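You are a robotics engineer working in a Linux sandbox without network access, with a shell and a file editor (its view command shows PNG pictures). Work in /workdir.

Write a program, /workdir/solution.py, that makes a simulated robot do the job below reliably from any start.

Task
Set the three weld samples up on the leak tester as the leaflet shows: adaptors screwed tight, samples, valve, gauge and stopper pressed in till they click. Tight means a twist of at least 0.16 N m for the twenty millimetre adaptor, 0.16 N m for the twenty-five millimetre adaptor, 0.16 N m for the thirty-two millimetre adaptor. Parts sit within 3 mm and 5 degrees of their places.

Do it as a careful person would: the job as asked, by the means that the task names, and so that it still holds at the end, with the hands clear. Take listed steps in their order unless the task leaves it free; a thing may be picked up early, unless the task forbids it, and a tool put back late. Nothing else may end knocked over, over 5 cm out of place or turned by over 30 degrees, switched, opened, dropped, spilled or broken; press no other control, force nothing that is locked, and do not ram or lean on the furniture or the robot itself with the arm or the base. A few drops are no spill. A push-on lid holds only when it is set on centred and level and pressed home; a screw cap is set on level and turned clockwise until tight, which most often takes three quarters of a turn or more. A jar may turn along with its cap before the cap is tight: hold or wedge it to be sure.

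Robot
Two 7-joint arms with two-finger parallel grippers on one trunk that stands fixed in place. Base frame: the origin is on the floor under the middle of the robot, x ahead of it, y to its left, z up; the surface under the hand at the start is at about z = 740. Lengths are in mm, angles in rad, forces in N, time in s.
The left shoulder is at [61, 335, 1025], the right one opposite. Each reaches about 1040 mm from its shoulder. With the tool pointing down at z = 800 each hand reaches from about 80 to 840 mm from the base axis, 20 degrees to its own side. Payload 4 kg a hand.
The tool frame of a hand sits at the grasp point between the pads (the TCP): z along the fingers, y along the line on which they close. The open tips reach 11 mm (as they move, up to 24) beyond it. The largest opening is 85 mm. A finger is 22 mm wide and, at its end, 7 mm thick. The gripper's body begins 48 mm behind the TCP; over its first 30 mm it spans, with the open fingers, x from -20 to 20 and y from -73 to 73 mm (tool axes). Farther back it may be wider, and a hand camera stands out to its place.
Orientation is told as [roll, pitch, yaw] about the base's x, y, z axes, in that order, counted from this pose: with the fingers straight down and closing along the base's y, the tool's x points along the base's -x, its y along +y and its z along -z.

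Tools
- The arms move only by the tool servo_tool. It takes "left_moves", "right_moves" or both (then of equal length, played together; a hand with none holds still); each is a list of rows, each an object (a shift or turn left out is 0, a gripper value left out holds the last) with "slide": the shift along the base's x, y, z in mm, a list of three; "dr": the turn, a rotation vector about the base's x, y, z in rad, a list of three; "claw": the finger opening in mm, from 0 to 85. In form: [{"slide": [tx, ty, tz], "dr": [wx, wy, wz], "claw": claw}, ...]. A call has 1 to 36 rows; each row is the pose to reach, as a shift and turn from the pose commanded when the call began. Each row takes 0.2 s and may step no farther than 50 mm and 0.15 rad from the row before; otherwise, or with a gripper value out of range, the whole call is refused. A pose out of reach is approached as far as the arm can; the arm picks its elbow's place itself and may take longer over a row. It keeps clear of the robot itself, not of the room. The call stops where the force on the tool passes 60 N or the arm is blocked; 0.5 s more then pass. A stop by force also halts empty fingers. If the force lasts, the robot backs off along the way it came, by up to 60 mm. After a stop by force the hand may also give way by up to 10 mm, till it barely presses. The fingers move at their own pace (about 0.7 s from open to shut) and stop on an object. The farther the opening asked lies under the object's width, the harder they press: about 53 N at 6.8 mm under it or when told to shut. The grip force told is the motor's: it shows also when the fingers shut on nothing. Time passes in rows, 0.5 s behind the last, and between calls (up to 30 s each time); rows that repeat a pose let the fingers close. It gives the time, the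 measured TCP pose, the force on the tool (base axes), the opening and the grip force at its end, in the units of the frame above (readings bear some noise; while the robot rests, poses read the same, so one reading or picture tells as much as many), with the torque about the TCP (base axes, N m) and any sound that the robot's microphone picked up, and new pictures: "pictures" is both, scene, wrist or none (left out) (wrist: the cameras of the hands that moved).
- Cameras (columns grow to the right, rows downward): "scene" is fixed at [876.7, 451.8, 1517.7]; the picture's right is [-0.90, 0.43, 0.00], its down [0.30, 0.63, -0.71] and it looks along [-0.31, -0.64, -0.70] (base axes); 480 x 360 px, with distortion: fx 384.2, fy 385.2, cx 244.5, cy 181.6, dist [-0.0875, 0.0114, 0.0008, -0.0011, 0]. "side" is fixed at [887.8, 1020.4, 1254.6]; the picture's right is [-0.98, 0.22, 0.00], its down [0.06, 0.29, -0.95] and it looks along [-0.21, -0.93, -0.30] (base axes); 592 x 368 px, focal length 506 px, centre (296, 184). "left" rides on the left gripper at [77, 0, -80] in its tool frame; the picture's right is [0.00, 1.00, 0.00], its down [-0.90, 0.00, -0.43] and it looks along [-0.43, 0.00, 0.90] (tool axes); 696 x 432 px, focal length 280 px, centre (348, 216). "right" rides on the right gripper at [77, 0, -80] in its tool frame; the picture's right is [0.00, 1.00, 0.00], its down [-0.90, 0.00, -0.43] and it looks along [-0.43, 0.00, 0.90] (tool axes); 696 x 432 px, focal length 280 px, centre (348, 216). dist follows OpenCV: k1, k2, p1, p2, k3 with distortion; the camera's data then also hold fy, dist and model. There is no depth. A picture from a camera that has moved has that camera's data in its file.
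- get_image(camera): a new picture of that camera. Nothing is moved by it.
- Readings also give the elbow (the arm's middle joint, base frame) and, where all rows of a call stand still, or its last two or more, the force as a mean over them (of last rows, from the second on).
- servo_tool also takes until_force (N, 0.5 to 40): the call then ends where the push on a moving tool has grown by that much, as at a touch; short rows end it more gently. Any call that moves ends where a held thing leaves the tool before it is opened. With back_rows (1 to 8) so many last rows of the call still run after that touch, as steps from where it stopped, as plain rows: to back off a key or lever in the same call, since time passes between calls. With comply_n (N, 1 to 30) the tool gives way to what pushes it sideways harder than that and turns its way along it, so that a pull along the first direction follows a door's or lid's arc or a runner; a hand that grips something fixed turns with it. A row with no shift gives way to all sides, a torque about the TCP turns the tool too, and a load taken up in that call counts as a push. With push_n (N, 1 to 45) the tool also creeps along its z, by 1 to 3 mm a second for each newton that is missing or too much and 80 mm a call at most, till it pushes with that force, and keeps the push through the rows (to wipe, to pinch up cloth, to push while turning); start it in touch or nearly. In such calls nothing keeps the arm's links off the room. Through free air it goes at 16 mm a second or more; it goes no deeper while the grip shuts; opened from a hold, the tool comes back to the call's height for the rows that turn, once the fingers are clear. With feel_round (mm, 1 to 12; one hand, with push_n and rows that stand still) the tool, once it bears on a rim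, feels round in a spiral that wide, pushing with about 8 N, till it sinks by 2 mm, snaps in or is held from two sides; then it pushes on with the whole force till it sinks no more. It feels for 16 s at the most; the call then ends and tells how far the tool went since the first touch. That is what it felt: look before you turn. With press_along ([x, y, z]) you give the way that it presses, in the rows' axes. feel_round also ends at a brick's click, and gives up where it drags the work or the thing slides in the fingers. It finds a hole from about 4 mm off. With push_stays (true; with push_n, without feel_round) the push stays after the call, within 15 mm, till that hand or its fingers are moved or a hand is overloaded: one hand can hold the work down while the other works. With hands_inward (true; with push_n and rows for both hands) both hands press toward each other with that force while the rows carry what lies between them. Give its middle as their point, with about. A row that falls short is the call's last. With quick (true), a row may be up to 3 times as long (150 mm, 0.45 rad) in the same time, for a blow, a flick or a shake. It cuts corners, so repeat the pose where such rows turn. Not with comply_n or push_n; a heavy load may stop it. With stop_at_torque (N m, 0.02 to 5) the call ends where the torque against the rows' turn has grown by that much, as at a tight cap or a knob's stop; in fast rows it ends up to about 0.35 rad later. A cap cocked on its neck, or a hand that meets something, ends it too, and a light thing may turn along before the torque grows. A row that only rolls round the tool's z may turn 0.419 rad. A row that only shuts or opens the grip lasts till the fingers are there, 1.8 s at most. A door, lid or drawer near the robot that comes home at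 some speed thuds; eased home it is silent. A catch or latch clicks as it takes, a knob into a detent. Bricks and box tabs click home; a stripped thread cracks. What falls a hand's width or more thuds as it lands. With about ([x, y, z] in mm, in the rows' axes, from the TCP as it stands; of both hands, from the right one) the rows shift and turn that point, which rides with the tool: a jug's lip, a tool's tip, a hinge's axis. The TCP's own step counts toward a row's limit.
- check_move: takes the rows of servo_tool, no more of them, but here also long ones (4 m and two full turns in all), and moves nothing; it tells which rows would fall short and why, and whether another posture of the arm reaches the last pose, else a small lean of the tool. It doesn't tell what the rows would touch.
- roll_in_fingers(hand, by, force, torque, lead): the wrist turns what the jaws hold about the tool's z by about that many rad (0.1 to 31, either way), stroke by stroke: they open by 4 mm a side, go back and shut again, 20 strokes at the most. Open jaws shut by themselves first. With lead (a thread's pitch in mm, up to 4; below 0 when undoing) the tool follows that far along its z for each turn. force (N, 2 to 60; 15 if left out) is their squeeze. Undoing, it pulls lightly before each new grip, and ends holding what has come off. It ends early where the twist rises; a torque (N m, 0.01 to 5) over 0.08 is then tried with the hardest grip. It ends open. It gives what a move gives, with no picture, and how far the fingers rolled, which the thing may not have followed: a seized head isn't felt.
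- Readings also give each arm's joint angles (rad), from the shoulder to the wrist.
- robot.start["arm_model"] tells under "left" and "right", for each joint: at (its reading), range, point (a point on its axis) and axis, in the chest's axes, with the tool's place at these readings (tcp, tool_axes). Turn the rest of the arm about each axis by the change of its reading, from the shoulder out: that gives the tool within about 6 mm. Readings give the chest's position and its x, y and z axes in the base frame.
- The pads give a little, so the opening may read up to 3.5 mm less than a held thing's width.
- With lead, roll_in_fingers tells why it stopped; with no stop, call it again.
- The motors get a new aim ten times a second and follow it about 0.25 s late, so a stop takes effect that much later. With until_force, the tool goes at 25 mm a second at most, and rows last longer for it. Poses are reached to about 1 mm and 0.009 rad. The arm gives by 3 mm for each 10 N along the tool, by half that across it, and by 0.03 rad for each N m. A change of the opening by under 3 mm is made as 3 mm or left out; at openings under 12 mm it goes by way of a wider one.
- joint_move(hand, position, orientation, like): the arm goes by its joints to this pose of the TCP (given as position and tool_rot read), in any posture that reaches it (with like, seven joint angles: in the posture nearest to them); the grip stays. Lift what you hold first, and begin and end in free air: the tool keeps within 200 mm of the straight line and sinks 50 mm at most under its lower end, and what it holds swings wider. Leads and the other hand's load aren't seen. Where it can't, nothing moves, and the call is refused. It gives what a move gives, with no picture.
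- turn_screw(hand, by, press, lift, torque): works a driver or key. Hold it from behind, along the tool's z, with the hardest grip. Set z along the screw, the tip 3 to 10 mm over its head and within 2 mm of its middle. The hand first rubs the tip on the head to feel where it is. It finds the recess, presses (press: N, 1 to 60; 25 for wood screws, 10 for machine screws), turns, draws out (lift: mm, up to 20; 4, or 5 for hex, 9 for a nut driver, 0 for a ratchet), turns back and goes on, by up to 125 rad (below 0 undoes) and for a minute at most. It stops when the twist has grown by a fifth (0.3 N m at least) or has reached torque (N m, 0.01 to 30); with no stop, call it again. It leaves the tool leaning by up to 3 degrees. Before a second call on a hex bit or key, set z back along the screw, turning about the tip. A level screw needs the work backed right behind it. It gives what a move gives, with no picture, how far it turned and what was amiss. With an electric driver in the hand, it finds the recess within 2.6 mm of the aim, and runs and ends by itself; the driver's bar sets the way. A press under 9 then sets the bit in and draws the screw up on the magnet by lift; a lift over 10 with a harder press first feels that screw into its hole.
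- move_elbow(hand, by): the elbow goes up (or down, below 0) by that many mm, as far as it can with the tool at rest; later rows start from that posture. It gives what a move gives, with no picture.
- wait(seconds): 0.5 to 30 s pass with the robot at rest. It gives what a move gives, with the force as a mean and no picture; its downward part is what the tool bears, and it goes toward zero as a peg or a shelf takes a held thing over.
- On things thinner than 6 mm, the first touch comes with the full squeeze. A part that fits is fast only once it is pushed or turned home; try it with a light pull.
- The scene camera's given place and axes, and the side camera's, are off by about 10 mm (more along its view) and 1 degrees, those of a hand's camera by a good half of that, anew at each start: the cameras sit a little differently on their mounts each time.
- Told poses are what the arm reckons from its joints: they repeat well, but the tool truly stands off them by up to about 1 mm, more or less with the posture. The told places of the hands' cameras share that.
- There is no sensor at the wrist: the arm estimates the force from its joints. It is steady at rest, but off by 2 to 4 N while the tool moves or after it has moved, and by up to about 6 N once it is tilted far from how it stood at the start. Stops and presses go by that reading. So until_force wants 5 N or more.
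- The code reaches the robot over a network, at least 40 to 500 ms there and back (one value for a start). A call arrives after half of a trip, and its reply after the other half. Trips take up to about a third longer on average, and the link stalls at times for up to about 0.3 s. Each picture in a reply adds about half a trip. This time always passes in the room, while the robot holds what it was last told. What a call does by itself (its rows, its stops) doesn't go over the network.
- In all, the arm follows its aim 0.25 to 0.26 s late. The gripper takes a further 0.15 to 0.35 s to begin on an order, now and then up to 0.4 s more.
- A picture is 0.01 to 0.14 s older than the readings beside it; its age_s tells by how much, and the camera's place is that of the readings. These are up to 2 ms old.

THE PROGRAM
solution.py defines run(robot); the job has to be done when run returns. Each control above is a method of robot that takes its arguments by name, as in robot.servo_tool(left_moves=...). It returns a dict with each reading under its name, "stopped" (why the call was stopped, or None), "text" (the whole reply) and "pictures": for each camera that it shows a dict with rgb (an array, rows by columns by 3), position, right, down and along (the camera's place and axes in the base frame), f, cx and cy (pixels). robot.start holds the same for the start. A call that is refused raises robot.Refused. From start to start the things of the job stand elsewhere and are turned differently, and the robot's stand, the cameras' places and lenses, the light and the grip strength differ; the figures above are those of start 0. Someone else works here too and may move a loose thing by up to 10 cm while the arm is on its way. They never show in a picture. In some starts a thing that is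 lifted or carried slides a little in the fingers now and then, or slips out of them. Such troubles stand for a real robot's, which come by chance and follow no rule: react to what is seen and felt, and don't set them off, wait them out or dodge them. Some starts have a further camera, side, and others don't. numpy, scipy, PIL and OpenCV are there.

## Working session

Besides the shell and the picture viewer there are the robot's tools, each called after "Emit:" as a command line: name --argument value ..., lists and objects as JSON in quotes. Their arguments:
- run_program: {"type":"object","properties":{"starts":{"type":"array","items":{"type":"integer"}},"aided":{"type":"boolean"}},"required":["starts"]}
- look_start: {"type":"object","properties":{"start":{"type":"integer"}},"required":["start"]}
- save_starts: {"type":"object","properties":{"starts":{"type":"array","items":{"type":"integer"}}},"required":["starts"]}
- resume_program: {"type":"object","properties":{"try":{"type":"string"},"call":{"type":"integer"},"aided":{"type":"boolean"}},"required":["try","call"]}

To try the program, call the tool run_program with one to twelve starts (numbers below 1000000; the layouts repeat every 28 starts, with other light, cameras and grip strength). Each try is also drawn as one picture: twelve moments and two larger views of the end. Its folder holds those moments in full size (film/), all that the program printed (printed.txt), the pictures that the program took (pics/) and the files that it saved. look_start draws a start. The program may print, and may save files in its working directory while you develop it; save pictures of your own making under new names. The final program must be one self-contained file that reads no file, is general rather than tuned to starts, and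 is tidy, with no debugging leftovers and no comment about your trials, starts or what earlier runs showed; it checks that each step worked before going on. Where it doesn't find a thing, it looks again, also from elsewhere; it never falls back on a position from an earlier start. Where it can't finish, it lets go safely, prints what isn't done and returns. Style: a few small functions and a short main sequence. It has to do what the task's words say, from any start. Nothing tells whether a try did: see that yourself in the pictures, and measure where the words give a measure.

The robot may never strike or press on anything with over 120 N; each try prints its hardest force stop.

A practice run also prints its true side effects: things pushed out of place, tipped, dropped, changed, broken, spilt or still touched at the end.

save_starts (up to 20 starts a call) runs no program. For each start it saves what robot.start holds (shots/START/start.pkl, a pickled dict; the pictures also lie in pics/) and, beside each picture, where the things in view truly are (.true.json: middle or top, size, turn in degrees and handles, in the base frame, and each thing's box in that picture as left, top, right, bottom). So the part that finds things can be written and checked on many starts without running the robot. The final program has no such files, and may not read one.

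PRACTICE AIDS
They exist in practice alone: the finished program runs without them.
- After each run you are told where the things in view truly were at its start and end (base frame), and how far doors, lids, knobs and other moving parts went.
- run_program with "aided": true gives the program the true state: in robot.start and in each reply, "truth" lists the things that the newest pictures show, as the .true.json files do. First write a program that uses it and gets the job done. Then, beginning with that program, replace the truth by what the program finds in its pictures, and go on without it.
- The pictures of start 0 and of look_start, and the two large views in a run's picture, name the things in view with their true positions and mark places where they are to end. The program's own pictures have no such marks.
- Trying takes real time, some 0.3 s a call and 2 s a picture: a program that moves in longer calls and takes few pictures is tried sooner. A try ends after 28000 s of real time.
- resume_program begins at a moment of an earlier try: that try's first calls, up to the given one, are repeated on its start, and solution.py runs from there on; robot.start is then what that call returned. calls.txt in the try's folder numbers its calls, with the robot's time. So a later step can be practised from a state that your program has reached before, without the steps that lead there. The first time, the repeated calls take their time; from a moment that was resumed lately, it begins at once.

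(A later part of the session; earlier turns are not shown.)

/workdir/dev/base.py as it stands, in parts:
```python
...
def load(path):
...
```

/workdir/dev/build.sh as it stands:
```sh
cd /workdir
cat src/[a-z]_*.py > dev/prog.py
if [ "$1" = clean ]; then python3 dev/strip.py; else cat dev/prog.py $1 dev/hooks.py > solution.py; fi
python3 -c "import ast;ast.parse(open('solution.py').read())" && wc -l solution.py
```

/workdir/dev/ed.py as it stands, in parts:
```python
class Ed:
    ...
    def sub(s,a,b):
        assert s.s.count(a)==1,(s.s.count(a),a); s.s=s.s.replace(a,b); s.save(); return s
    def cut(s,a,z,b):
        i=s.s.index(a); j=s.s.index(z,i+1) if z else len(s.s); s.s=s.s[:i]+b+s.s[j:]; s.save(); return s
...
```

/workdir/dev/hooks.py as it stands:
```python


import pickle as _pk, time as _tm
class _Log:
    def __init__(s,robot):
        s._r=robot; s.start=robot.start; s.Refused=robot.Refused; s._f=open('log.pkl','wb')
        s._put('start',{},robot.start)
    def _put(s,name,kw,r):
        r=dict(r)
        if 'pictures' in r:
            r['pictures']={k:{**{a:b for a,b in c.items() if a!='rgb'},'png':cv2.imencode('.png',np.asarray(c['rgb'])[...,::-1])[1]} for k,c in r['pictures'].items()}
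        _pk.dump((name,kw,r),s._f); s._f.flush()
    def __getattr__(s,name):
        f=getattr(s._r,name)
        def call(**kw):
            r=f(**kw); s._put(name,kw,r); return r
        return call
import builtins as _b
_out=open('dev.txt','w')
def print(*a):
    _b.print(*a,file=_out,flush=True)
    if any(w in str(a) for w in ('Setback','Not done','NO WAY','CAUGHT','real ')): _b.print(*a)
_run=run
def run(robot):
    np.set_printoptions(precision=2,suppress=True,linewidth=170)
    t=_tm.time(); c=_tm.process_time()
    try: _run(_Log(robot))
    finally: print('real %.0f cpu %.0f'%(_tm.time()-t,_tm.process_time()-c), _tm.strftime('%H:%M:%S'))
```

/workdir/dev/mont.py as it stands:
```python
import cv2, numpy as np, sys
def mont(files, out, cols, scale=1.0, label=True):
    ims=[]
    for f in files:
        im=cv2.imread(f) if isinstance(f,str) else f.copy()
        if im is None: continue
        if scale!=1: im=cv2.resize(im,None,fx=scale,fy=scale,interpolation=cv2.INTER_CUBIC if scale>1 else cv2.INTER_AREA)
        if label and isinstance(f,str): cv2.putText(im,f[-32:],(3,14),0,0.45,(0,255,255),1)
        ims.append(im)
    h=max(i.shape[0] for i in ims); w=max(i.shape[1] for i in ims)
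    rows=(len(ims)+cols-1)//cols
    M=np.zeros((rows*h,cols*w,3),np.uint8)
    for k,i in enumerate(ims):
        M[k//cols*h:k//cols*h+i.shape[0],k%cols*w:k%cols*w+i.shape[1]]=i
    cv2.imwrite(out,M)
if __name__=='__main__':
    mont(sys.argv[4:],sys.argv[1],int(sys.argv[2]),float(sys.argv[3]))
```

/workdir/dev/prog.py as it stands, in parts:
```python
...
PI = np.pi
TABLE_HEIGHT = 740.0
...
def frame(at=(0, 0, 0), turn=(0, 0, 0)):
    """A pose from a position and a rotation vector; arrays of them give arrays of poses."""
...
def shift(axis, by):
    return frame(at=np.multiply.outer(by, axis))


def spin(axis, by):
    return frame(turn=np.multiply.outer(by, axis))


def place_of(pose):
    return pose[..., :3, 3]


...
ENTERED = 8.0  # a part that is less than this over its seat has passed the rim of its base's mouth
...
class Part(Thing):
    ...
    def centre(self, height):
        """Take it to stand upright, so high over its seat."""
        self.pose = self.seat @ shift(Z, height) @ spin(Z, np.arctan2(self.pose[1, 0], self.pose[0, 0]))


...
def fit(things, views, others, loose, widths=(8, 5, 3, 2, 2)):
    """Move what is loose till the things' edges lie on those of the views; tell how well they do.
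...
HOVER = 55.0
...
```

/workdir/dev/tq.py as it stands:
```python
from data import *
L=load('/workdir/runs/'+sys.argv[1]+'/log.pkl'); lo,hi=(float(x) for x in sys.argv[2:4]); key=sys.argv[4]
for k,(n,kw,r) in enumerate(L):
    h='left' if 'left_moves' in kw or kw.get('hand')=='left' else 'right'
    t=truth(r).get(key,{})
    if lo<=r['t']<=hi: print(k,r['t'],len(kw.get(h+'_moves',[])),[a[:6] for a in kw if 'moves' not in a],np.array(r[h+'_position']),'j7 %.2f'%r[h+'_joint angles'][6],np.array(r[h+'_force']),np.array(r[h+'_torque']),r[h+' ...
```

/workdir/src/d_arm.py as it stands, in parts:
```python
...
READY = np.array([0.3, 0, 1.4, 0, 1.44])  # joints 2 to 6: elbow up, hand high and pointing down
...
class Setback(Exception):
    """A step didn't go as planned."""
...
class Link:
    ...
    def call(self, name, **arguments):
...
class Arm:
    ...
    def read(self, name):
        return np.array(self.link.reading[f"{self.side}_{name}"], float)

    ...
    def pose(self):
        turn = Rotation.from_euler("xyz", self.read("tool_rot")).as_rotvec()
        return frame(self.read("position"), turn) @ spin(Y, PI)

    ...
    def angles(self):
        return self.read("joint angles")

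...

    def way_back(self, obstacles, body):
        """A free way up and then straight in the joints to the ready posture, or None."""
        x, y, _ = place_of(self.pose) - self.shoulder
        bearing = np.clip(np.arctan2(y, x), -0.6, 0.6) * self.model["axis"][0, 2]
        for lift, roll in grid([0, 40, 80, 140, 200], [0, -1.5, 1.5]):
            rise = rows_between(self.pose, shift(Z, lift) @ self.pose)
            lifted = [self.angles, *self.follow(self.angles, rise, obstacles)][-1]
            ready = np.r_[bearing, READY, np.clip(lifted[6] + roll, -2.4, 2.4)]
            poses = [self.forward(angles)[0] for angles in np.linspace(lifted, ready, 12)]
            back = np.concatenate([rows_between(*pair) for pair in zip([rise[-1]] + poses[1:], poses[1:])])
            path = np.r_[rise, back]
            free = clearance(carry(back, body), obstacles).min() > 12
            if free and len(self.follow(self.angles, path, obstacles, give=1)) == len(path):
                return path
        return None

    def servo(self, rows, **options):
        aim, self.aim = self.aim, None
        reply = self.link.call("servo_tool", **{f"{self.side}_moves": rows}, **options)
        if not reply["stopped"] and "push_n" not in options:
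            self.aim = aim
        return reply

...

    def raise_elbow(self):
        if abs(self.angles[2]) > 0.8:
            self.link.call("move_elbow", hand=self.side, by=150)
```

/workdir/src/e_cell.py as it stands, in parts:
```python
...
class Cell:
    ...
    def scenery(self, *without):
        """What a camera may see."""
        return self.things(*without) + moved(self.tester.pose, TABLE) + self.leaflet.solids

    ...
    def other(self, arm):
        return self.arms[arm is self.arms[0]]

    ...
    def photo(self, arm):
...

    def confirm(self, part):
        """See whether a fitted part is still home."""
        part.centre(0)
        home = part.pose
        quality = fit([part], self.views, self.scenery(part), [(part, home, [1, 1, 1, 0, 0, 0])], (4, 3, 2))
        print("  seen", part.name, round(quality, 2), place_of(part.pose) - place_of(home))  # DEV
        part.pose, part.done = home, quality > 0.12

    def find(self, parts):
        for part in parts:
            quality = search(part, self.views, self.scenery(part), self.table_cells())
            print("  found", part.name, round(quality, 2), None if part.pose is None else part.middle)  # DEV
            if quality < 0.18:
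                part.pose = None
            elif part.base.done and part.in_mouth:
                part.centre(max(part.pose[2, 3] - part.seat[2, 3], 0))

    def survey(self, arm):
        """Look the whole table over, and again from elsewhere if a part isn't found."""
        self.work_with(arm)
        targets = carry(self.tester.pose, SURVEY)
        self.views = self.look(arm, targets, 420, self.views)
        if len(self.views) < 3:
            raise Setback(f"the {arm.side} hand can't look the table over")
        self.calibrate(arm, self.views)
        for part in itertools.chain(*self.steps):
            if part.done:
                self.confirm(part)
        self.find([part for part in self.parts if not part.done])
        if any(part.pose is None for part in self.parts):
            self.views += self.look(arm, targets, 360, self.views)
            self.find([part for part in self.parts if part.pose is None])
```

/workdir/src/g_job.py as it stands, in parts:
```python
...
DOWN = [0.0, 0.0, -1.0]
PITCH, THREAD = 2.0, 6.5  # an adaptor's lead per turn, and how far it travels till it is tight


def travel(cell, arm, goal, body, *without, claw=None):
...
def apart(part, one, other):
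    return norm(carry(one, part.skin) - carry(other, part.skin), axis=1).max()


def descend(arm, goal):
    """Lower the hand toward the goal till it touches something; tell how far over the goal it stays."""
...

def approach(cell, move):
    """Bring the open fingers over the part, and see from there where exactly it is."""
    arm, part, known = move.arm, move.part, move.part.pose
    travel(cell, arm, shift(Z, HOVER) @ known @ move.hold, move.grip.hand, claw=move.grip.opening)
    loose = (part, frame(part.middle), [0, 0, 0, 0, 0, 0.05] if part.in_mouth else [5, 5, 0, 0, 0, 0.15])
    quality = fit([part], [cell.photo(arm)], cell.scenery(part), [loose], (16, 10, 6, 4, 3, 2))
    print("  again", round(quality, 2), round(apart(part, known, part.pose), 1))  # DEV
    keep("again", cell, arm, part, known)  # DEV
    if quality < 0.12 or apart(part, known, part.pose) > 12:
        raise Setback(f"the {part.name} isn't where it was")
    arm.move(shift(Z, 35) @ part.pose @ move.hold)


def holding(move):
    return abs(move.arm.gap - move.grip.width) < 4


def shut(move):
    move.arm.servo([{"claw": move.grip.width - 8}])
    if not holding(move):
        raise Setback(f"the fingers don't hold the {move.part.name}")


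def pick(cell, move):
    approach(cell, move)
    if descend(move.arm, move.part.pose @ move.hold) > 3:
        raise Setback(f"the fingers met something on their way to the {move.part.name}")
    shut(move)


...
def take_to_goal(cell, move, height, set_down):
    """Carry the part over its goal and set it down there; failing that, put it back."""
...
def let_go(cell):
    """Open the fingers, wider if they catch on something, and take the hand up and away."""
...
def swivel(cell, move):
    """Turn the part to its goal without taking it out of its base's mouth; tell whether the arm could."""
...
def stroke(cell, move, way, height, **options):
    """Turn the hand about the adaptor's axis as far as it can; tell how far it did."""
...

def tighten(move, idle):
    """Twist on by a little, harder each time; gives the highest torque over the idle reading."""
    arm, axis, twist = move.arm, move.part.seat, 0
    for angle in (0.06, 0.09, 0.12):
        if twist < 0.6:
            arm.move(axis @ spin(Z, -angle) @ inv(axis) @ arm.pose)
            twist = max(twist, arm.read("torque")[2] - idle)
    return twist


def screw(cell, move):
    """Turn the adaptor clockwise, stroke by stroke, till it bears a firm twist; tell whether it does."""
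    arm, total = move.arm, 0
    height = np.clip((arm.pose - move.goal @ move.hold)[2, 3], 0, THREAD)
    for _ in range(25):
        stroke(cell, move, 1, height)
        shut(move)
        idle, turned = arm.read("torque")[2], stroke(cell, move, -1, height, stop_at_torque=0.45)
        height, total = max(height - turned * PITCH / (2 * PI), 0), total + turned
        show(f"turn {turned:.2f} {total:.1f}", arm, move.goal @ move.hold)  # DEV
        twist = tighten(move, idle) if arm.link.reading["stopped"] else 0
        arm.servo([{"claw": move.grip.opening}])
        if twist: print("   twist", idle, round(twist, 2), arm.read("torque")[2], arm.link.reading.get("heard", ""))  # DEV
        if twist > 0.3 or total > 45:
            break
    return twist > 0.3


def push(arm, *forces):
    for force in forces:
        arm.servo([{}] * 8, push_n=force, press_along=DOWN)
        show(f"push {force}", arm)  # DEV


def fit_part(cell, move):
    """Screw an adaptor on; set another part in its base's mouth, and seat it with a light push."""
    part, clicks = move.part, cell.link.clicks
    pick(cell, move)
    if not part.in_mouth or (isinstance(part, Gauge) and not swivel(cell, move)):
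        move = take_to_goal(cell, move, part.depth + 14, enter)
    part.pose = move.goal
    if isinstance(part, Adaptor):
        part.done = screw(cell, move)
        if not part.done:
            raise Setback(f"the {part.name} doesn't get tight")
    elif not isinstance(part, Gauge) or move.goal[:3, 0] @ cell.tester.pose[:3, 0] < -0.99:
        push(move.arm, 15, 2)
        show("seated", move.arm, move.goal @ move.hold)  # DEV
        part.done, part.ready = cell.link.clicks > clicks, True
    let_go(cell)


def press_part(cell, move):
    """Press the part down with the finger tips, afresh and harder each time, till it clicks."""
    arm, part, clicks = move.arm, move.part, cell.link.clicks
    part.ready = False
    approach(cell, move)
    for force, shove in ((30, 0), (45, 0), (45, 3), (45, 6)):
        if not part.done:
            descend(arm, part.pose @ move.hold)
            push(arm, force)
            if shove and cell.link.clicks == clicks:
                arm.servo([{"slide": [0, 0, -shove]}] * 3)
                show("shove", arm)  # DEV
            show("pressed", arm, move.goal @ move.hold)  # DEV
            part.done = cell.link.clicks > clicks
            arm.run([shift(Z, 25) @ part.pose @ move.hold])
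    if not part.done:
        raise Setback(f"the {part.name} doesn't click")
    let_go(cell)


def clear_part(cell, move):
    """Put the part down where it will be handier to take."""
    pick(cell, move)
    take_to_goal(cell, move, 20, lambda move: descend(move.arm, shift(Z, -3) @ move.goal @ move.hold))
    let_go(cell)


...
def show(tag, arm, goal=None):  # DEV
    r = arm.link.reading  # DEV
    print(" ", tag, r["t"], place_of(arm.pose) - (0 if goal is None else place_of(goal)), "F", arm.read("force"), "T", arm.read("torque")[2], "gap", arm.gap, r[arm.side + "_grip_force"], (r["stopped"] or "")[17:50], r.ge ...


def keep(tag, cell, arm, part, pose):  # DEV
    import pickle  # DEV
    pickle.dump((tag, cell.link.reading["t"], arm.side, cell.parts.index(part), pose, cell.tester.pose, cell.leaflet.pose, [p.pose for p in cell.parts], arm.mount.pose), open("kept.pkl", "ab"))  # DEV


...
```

```bash
cd /workdir/dev; cp -r ../src src_v4; cat > e1.py <<'E'
from ed import Ed
g=Ed('g_job.py')
g.cut('def approach(cell, move):','def holding(move):','''def approach(cell, move):
    """Bring the open fingers over the part; if it lies loose, see from there where exactly."""
    arm, part, known = move.arm, move.part, move.part.pose
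    travel(cell, arm, shift(Z, HOVER) @ known @ move.hold, move.grip.hand, claw=move.grip.opening)
    if not part.in_mouth:
        loose = (part, frame(part.middle), [5, 5, 0, 0, 0, 0.15])
        quality = fit([part], [cell.photo(arm)], cell.scenery(part), [loose], (16, 10, 6, 4, 3, 2))
        print("  again", round(quality, 2), round(apart(part, known, part.pose), 1))  # DEV
        keep("again", cell, arm, part, known)  # DEV
        if quality < 0.12 or apart(part, known, part.pose) > 12:
            raise Setback(f"the {part.name} isn't where it was")
    arm.move(shift(Z, 35) @ part.pose @ move.hold)


''')
g.cut('def tighten(move, idle):','def push(arm, *forces):','''def tighten(move, idle):
    """Twist on by a little, harder each time, and let go; gives the twist that the adaptor bore."""
    arm, axis, most = move.arm, move.part.seat, idle
    for angle in (0.06, 0.09, 0.12):
        if most - idle < 0.6:
            arm.move(axis @ spin(Z, -angle) @ inv(axis) @ arm.pose)
            most = max(most, arm.read("torque")[2])
    arm.servo([{"claw": move.grip.opening}])
    print("   twist", idle, most, arm.read("torque")[2], arm.link.reading.get("heard", ""))  # DEV
    return most - (idle + arm.read("torque")[2]) / 2


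def screw(cell, move):
    """Turn the adaptor clockwise, stroke by stroke, till it is down and bears a firm twist."""
    arm, left = move.arm, np.clip((move.arm.pose - move.goal @ move.hold)[2, 3], 0, THREAD)
    for _ in range(25):
        idle, turned = arm.read("torque")[2], stroke(cell, move, -1, max(left, 0), stop_at_torque=0.45)
        left -= turned * PITCH / (2 * PI)
        show(f"turn {turned:.2f} {left:.1f}", arm, move.goal @ move.hold)  # DEV
        if left > (2 if arm.link.reading["stopped"] else -2):
            arm.servo([{"claw": move.grip.opening}])
        elif tighten(move, idle) > FIRM:
            return
        if left < -9:
            break
        stroke(cell, move, 1, max(left, 0))
        shut(move)
    raise Setback(f"the {move.part.name} doesn't get tight")


''')
g.cut('def fit_part(cell, move):','def clear_part(cell, move):','''def fit_part(cell, move):
    """Screw an adaptor on; set another part in its base's mouth, and seat it with a push."""
    part, clicks = move.part, cell.link.clicks
    pick(cell, move)
    if not part.in_mouth or (isinstance(part, Gauge) and not swivel(cell, move)):
        move = take_to_goal(cell, move, part.depth + 14, enter)
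    part.pose = move.goal
    if isinstance(part, Adaptor):
        screw(cell, move)
        part.done = True
    elif not isinstance(part, Gauge) or move.goal[:3, 0] @ cell.tester.pose[:3, 0] < -0.99:
        push(move.arm, 35 if part.ready else 15, 2)
        show("seated", move.arm, move.goal @ move.hold)  # DEV
        part.done, part.ready = cell.link.clicks > clicks, True
    let_go(cell)


def press_part(cell, move):
    """Press the part down with the finger tips, afresh and harder each time, till it clicks."""
    arm, part, clicks = move.arm, move.part, cell.link.clicks
    part.ready, top = False, part.pose @ move.hold
    approach(cell, move)
    for force, shove in ((30, 0), (45, 0), (45, 3), (45, 6)):
        descend(arm, top)
        push(arm, force)
        if shove and cell.link.clicks == clicks:
            arm.servo([{"slide": [0, 0, -shove]}] * 3)
            show("shove", arm)  # DEV
        show("pressed", arm, move.goal @ move.hold)  # DEV
        part.done, sunk = cell.link.clicks > clicks, top[2, 3] - arm.pose[2, 3]
        arm.servo([{"slide": [0, 0, 45]}])
        if part.done:
            return let_go(cell)
        if sunk > ENTERED:
            break
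        arm.move(shift(Z, 20) @ top)
    raise Setback(f"the {part.name} doesn't click")


''')
g.sub("PITCH, THREAD = 2.0, 6.5  # an adaptor's lead per turn, and how far it travels till it is tight\n",
"PITCH, THREAD = 2.0, 6.5  # an adaptor's lead per turn, and how far it travels till it is tight\nFIRM = 0.3  # N m: the 0.16 that an adaptor needs, and what the reading may be off\n")
e=Ed('e_cell.py')
e.cut('    def confirm(self, part):','    def find(self, parts):','''    def confirm(self, part):
        """See whether a fitted part is still home."""
        part.centre(0)
        home = part.pose
        quality = fit([part], self.views, self.scenery(part), [(part, home, [1, 1, 1, 0, 0, 0])], (4, 3, 2))
        print("  seen", part.name, round(quality, 2), place_of(part.pose) - place_of(home))  # DEV
        part.pose, part.done = home, quality > 0.12 and part.pose[2, 3] - home[2, 3] < 2.3

''')
e.sub('''        for part in itertools.chain(*self.steps):
            if part.done:
''','''        for part in itertools.chain(*reversed(self.steps)):
            if part.done and not any(other.done and other.base is part for other in self.parts):
''')
a=Ed('d_arm.py')
a.sub('''        x, y, _ = place_of(self.pose) - self.shoulder
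        bearing = np.clip(np.arctan2(y, x), -0.6, 0.6) * self.model["axis"][0, 2]
        for lift''','''        for lift''')
a.sub('ready = np.r_[bearing, READY, np.clip(lifted[6] + roll, -2.4, 2.4)]','ready = self.ready(lifted[6] + roll)')
a.sub('''    def way_back(self''','''    def ready(self, roll):
        """The joint angles of the ready posture, about in the direction in which the hand is."""
        x, y, _ = place_of(self.pose) - self.shoulder
        bearing = np.clip(np.arctan2(y, x), -0.6, 0.6) * self.model["axis"][0, 2]
        return np.r_[bearing, READY, np.clip(roll, -2.4, 2.4)]

    def way_back(self''')
a.sub('''    def raise_elbow(self):
        if abs(self.angles[2]) > 0.8:
            self.link.call("move_elbow", hand=self.side, by=150)
''','''    def raise_elbow(self):
        """Bring the elbow up; if the shoulder has swung over and the hand is high, swing it back."""
        if abs(self.angles[2]) > 0.8:
            self.link.call("move_elbow", hand=self.side, by=150)
        if abs(self.angles[2]) > 1.8 and self.pose[2, 3] > TABLE_HEIGHT + 280:
            with suppress(Setback):
                self.link.call("joint_move", hand=self.side, position=self.read("position").tolist(),
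                               orientation=self.read("tool_rot").tolist(), like=self.ready(self.angles[6]).tolist())
''')
E
cat ed.py; python3 e1.py; cd ..; sh dev/build.sh; diff dev/src_v4/g_job.py src/g_job.py | head -20; head -3 runs/020_start17/calls.txt; sed -n 140,150p runs/020_start17/calls.txt | cut -c1-150; ls dev/exp.py dev/mk_exp.py; cat dev/hooks.py | head -3
```

```text
class Ed:
    def __init__(s,p): s.p='/workdir/src/'+p; s.s=open(s.p).read()
    def sub(s,a,b):
        assert s.s.count(a)==1,(s.s.count(a),a); s.s=s.s.replace(a,b); s.save(); return s
    def cut(s,a,z,b):
        i=s.s.index(a); j=s.s.index(z,i+1) if z else len(s.s); s.s=s.s[:i]+b+s.s[j:]; s.save(); return s
    def save(s): open(s.p,'w').write(s.s)
1502 solution.py
4a5
> FIRM = 0.3  # N m: the 0.16 that an adaptor needs, and what the reading may be off
30c31
<     """Bring the open fingers over the part, and see from there where exactly it is."""
---
>     """Bring the open fingers over the part; if it lies loose, see from there where exactly."""
33,38c34,40
<     loose = (part, frame(part.middle), [0, 0, 0, 0, 0, 0.05] if part.in_mouth else [5, 5, 0, 0, 0, 0.15])
<     quality = fit([part], [cell.photo(arm)], cell.scenery(part), [loose], (16, 10, 6, 4, 3, 2))
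<     print("  again", round(quality, 2), round(apart(part, known, part.pose), 1))  # DEV
<     keep("again", cell, arm, part, known)  # DEV
<     if quality < 0.12 or apart(part, known, part.pose) > 12:
<         raise Setback(f"the {part.name} isn't where it was")
---
>     if not part.in_mouth:
>         loose = (part, frame(part.middle), [5, 5, 0, 0, 0, 0.15])
>         quality = fit([part], [cell.photo(arm)], cell.scenery(part), [loose], (16, 10, 6, 4, 3, 2))
>         print("  again", round(quality, 2), round(apart(part, known, part.pose), 1))  # DEV
>         keep("again", cell, arm, part, known)  # DEV
>         if quality < 0.12 or apart(part, known, part.pose) > 12:
1 5.7 s servo_tool
2 9.6 s servo_tool
3 13.5 s servo_tool
140 455.2 s servo_tool
141 460.8 s servo_tool
142 461.6 s servo_tool
143 464.9 s move_elbow
144 466.2 s move_elbow
145 467.4 s move_elbow
146 481.9 s move_elbow
147 486.7 s servo_tool
148 488.0 s move_elbow
149 489.0 s move_elbow
150 493.0 s servo_tool
dev/exp.py
dev/mk_exp.py


import pickle as _pk, time as _tm
```

```bash
cd /workdir; grep -h "snap" runs/020_*/dev.txt | cut -c1-12 | sort | uniq -c; cp solution.py dev/sol_keep.py; cat > solution.py <<'E'
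import numpy as np
def run(robot):
    r=robot.start
    print(r['left_joint angles'],r['left_position'],r['left_tool_rot'])
    q=robot.joint_move(hand='left',position=r['left_position'],orientation=r['left_tool_rot'],like=[-0.6,0.3,0,1.4,0,1.44,2.1])
    print(q['text'])
E
```

```text
      2   pressed 10
      2   pressed 11
      3   pressed 12
      3   pressed 13
      1   pressed 14
      1   pressed 15
      1   pressed 16
      1   pressed 62
      1   pressed 64
      1   pressed 71
      2   pressed 73
      1   pressed 74
      1   pressed 83
      1   pressed 85
      1   pressed 87
      1   pressed 95
      1   pressed 99
      1   push 15 73
      2   push 30 10
      2   push 30 11
      3   push 30 12
      3   push 30 13
      1   push 30 14
      1   push 30 15
      1   push 30 16
      1   push 30 62
      1   push 30 64
      1   push 30 71
      2   push 30 73
      1   push 30 74
      1   push 30 83
      1   push 30 85
      1   push 30 87
      1   push 30 95
      1   push 30 99
```

Emit:
resume_program --try "020_start17" --call 146

```text
start 17: the program ran to its end; ended at 490 s after 1 calls; force stops 0; side effects: none; picture: runs/021_start17/film.png
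truly, at the start (base frame, mm): twenty millimetre adaptor middle [300.0, 579.0, 756.0], turned -14.0 degrees; twenty millimetre weld sample middle [399.0, 694.0, 755.0], turned 110.0 degrees; bleed valve middle [266.0, 232.0, 755.0], turned 88.0 degrees; twenty-five millimetre adaptor middle [255.0, 852.0, 756.0], turned 63.0 degrees; twenty-five millimetre weld sample middle [543.0, 857.0, 756.0], turned 53.0 degrees; pressure gauge middle [357.0, 477.0, 755.0], turned 144.0 degrees; thirty-two millimetre adaptor middle [328.0, 377.0, 756.0], turned -82.0 degrees; thirty-two millimetre weld sample middle [472.0, 576.0, 759.0], turned -163.0 degrees; blanking stopper middle [418.0, 198.0, 760.0], turned -26.0 degrees; leaflet middle [635.0, 560.0, 873.0], turned -86.0 degrees
truly, at the end (base frame, mm): twenty millimetre adaptor middle [420.0, 615.0, 790.0], turned 14.0 degrees; twenty millimetre weld sample middle [399.0, 694.0, 755.0], turned 110.0 degrees; bleed valve middle [266.0, 232.0, 755.0], turned 88.0 degrees; twenty-five millimetre adaptor middle [420.0, 525.0, 790.0], turned 44.0 degrees; twenty-five millimetre weld sample middle [543.0, 857.0, 756.0], turned 53.0 degrees; pressure gauge middle [357.0, 477.0, 755.0], turned 144.0 degrees; thirty-two millimetre adaptor middle [420.0, 435.0, 790.0], turned 180.0 degrees; thirty-two millimetre weld sample middle [510.0, 576.0, 759.0], turned 173.0 degrees; blanking stopper middle [418.0, 198.0, 760.0], turned -26.0 degrees; leaflet middle [644.0, 559.0, 873.0], turned -87.0 degrees
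[1.613, -0.365, 2.829, 1.77, -0.627, 1.319, 2.108] [366.2, 599.3, 1030.5] [-0.005, 0.749, 2.51]
t: 490.1
left_position: [366.1, 599.6, 1030.6]
left_tool_rot: [-0.007, 0.747, 2.512]
left_force: [-0.7, 0.1, -0.9]
left_torque: [-0.09, -0.11, -0.1]
left_finger_gap: 84.8
left_grip_force: 0.0
left_joint angles: [-1.283, 0.354, -0.056, 1.759, -0.716, 1.344, 2.138]
left_elbow: [95.9, 470.9, 1420.1]
right_position: [436.5, -409.2, 1074.9]
right_tool_rot: [-0.005, -0.004, 0.59]
right_force: [-1.0, -1.4, -2.0]
right_torque: [0.35, -0.19, -0.05]
right_finger_gap: 85.2
right_grip_force: 0.1
right_joint angles: [0.771, 0.361, 1.379, 1.6, -0.358, 1.47, -1.922]
right_elbow: [177.9, -229.8, 1415.9]
chest position: [0.0, 0.0, 1024.8]
chest axes: [[1.0, 0.0, 0.0], [0.0, 1.0, 0.0], [0.0, 0.0, 1.0]]
```

```bash
cd /workdir; cp dev/sol_keep.py solution.py; cd dev; cat base.py | head -40; cat > t37.py <<'E'
from data import *
for run in sorted(sum([glob.glob(f'/workdir/runs/{a}_*') for a in sys.argv[1:]],[])):
    L=load(run+'/log.pkl'); last=None
    for k,(n,kw,r) in enumerate(L):
        t=[x for x in r.get('truth',[]) if 'leaflet' in str(x.get('name'))] if isinstance(r.get('truth'),list) else []
        if t:
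            c=np.array(t[0].get('centre',t[0].get('middle')))
            if last is not None and norm(c-last)>1.5:
                h='left' if 'left_moves' in kw or kw.get('hand')=='left' else 'right'
                print(run[-11:],k,r['t'],last,c,n,len(kw.get(h+'_moves',[])),L[k-1][2][h+'_position'],r[h+'_position'],r[h+'_tool_rot'])
                last=c
            if last is None: last=c
E
python3 t37.py 019 020
```

```text
import numpy as np, cv2, pickle
from scipy.spatial.transform import Rotation as Rot
R0=np.diag([-1.,1,-1])
def unit(v): v=np.asarray(v,float); return v/np.linalg.norm(v)
class B:
    def __init__(s,robot): s.r=robot; s.last=robot.start; s.n=0
    def pose(s,h):
        return np.array(s.last[h+'_position']), Rot.from_euler('xyz',s.last[h+'_tool_rot']).as_matrix()@R0
    def go(s,h,p,R=None,claw=None,step=45,**kw):
        p0,Ra=s.pose(h)
        if R is None: R=Ra
        d=np.asarray(p,float)-p0; w=Rot.from_matrix(R@Ra.T).as_rotvec()
        n=int(max(1,np.ceil(np.linalg.norm(d)/step),np.ceil(np.linalg.norm(w)/0.14)))
        rows=[dict(slide=(d*k/n).tolist(),dr=(w*k/n).tolist()) for k in range(1,n+1)]
        if claw is not None:
            for r in rows: r['claw']=claw
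        s.last=s.r.servo_tool(**{h+'_moves':rows},**kw)
        if s.last['stopped']: print('STOP',s.last['stopped'])
        return s.last
    def cam_at(s,h,eye,target,down):
        a=unit(np.array(target,float)-eye); d=np.array(down,float); d=unit(d-a*(d@a)); r=np.cross(d,a)
        C=np.array([[0,1,0],[-0.9024,0,-0.4309],[-0.4309,0,0.9024]]).T
        R=np.array([r,d,a]).T@C.T
        R=Rot.from_matrix(R).as_matrix()
        return np.array(eye)-R@[77,0,-80],R
class Log:
    """dev proxy: records every call"""
    def __init__(s,robot):
        s._r=robot; s.start=robot.start; s.Refused=robot.Refused; s._f=open('log.pkl','wb'); s._n=0
        s._put('start',{},robot.start)
    def _put(s,name,kw,r):
        r=dict(r)
        if 'pictures' in r:
            r['pictures']={k:{**{a:b for a,b in c.items() if a!='rgb'},'png':cv2.imencode('.png',np.asarray(c['rgb'])[...,::-1])[1]} for k,c in r['pictures'].items()}
        pickle.dump((name,kw,r),s._f); s._f.flush()
    def __getattr__(s,name):
        f=getattr(s._r,name)
        def call(**kw):
            r=f(**kw); s._put(name,kw,r); return r
        return call
/019_start1 464 1173.9 [ 776. -270.  873.] [ 779. -273.  873.] servo_tool 13 [688.3, -26.1, 901.5] [657.0, -323.7, 1005.0] [-0.04, 0.801, 1.712]
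020_start17 132 438.5 [635. 560. 873.] [644. 559. 873.] servo_tool 13 [457.8, 606.1, 803.6] [492.9, 603.6, 781.1] [-0.002, 0.153, 0.009]
```

```bash
cd /workdir/dev; python3 tq.py 019_start1 1140 1185 val | cut -c1-170; grep -n "Setback" ../runs/019_start1/dev.txt | head
```

```text
448 1143.7 17 [] [513.6  37.5 828.6] j7 0.57 [-2.2 -1.8 -0.7] [ 0.31 -0.2   0.14] 38.0   [507.  11. 755.] 165.0 89
449 1144.5 1 ['pictur'] [513.6  37.3 829. ] j7 0.57 [-2.2 -1.9 -0.6] [ 0.29 -0.19  0.15] 38.0   [507.  11. 755.] 165.0 89
450 1145.4 1 [] [514.8  38.8 808.6] j7 0.57 [-1.6  0.4  0.6] [ 0.05 -0.13  0.1 ] 38.0   [507.  11. 755.] 165.0 89
451 1147.3 1 ['until_'] [514.7  38.3 773.3] j7 0.56 [-2.5 -0.9 -1.1] [ 0.18 -0.19 -0.01] 38.0   [507.  11. 755.] 165.0 89
452 1148.7 1 [] [514.7  38.3 773.2] j7 0.56 [-2.2 -0.4 -0.4] [ 0.15 -0.2  -0.01] 29.6   [507.  11. 755.] 164.0 89
453 1149.5 1 ['pictur'] [514.7  38.3 773.2] j7 0.56 [-2.3 -0.4 -0.4] [ 0.15 -0.19 -0.03] 29.6   [507.  11. 755.] 164.0 89
454 1153.3 15 [] [591.5   8.8 990.8] j7 -0.36 [-3.2 -1.1 -2.6] [ 0.28 -0.15  0.37] 29.6   [579. -13. 968.] 75.0 70
455 1156.7 14 [] [685.1 -26.5 944. ] j7 -1.81 [-0.6 -2.7 -1.4] [0.48 0.25 0.37] 29.6   [699. -39. 916.] 13.0 2
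456 1157.5 1 ['pictur'] [685.3 -26.6 943.7] j7 -1.81 [-1.1 -2.4 -0.6] [0.6  0.1  0.42] 29.6   [699. -39. 915.] 13.0 2
457 1159.3 1 ['until_'] [684.9 -27.3 928.2] j7 -1.83 [-1.8 -2.7 -1.3] [0.5  0.29 0.21] 29.6 row 1   [697. -40. 900.] 12.0 2
458 1160.6 1 ['until_'] [684.7 -26.9 925.8] j7 -1.84 [-0.6 -3.3 -0.8] [0.47 0.18 0.31] 29.6 row 1   [697. -39. 898.] 12.0 2
459 1162.8 8 ['push_n', 'press_'] [687.1 -28.3 920.3] j7 -1.86 [-2.5 -6.2 22.4] [-0.07 -0.01  0.25] 29.6   [699. -40. 894.] 13.0 5
460 1165.0 8 ['push_n', 'press_'] [688.2 -27.5 908. ] j7 -1.89 [-1.6 -6.1 29. ] [ 0.   -0.18  0.18] 29.6   [699. -40. 893.] 12.0 5
461 1166.2 8 ['push_n', 'press_'] [687.6 -26.3 900.6] j7 -1.89 [-3.3 -3.5  2.9] [0.54 0.33 0.31] 23.2 row 4  snap [698. -41. 891.] 12.0 6
462 1168.4 8 ['push_n', 'press_'] [687.7 -26.4 900.8] j7 -1.89 [-3.  -3.3  1.8] [0.56 0.26 0.36] 22.8   [698. -41. 891.] 12.0 6
463 1169.6 1 ['until_'] [688.3 -26.1 901.5] j7 -1.89 [-1.2 -2.7 -5.6] [0.55 0.14 0.51] 22.8 row 1   [698. -41. 891.] 12.0 5
464 1173.9 13 [] [ 657.  -323.7 1005. ] j7 -1.61 [-1.3 -1.9 -0.1] [0.38 0.07 0.22] 23.2  pop, thud [ 627. -172.  755.] 125.0 89
465 1176.8 12 [] [ 378.4 -483.8 1092.3] j7 -1.58 [-0.9 -0.2 -1. ] [ 0.04 -0.09 -0.06] 23.2   [ 627. -172.  755.] 125.0 89
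466 1177.7 0 ['hand', 'by'] [ 378.7 -483.9 1092.4] j7 -1.58 [-1.8 -1.5 -0.8] [ 0.31 -0.28  0.05] 23.2   [ 627. -172.  755.] 125.0 89
467 1182.2 15 [] [ 393.1 -348.5 1014.2] j7 -0.34 [-0.5  0.2  0.2] [-0.03 -0.04 -0.03] 38.0   [ 627. -172.  755.] 125.0 89
```

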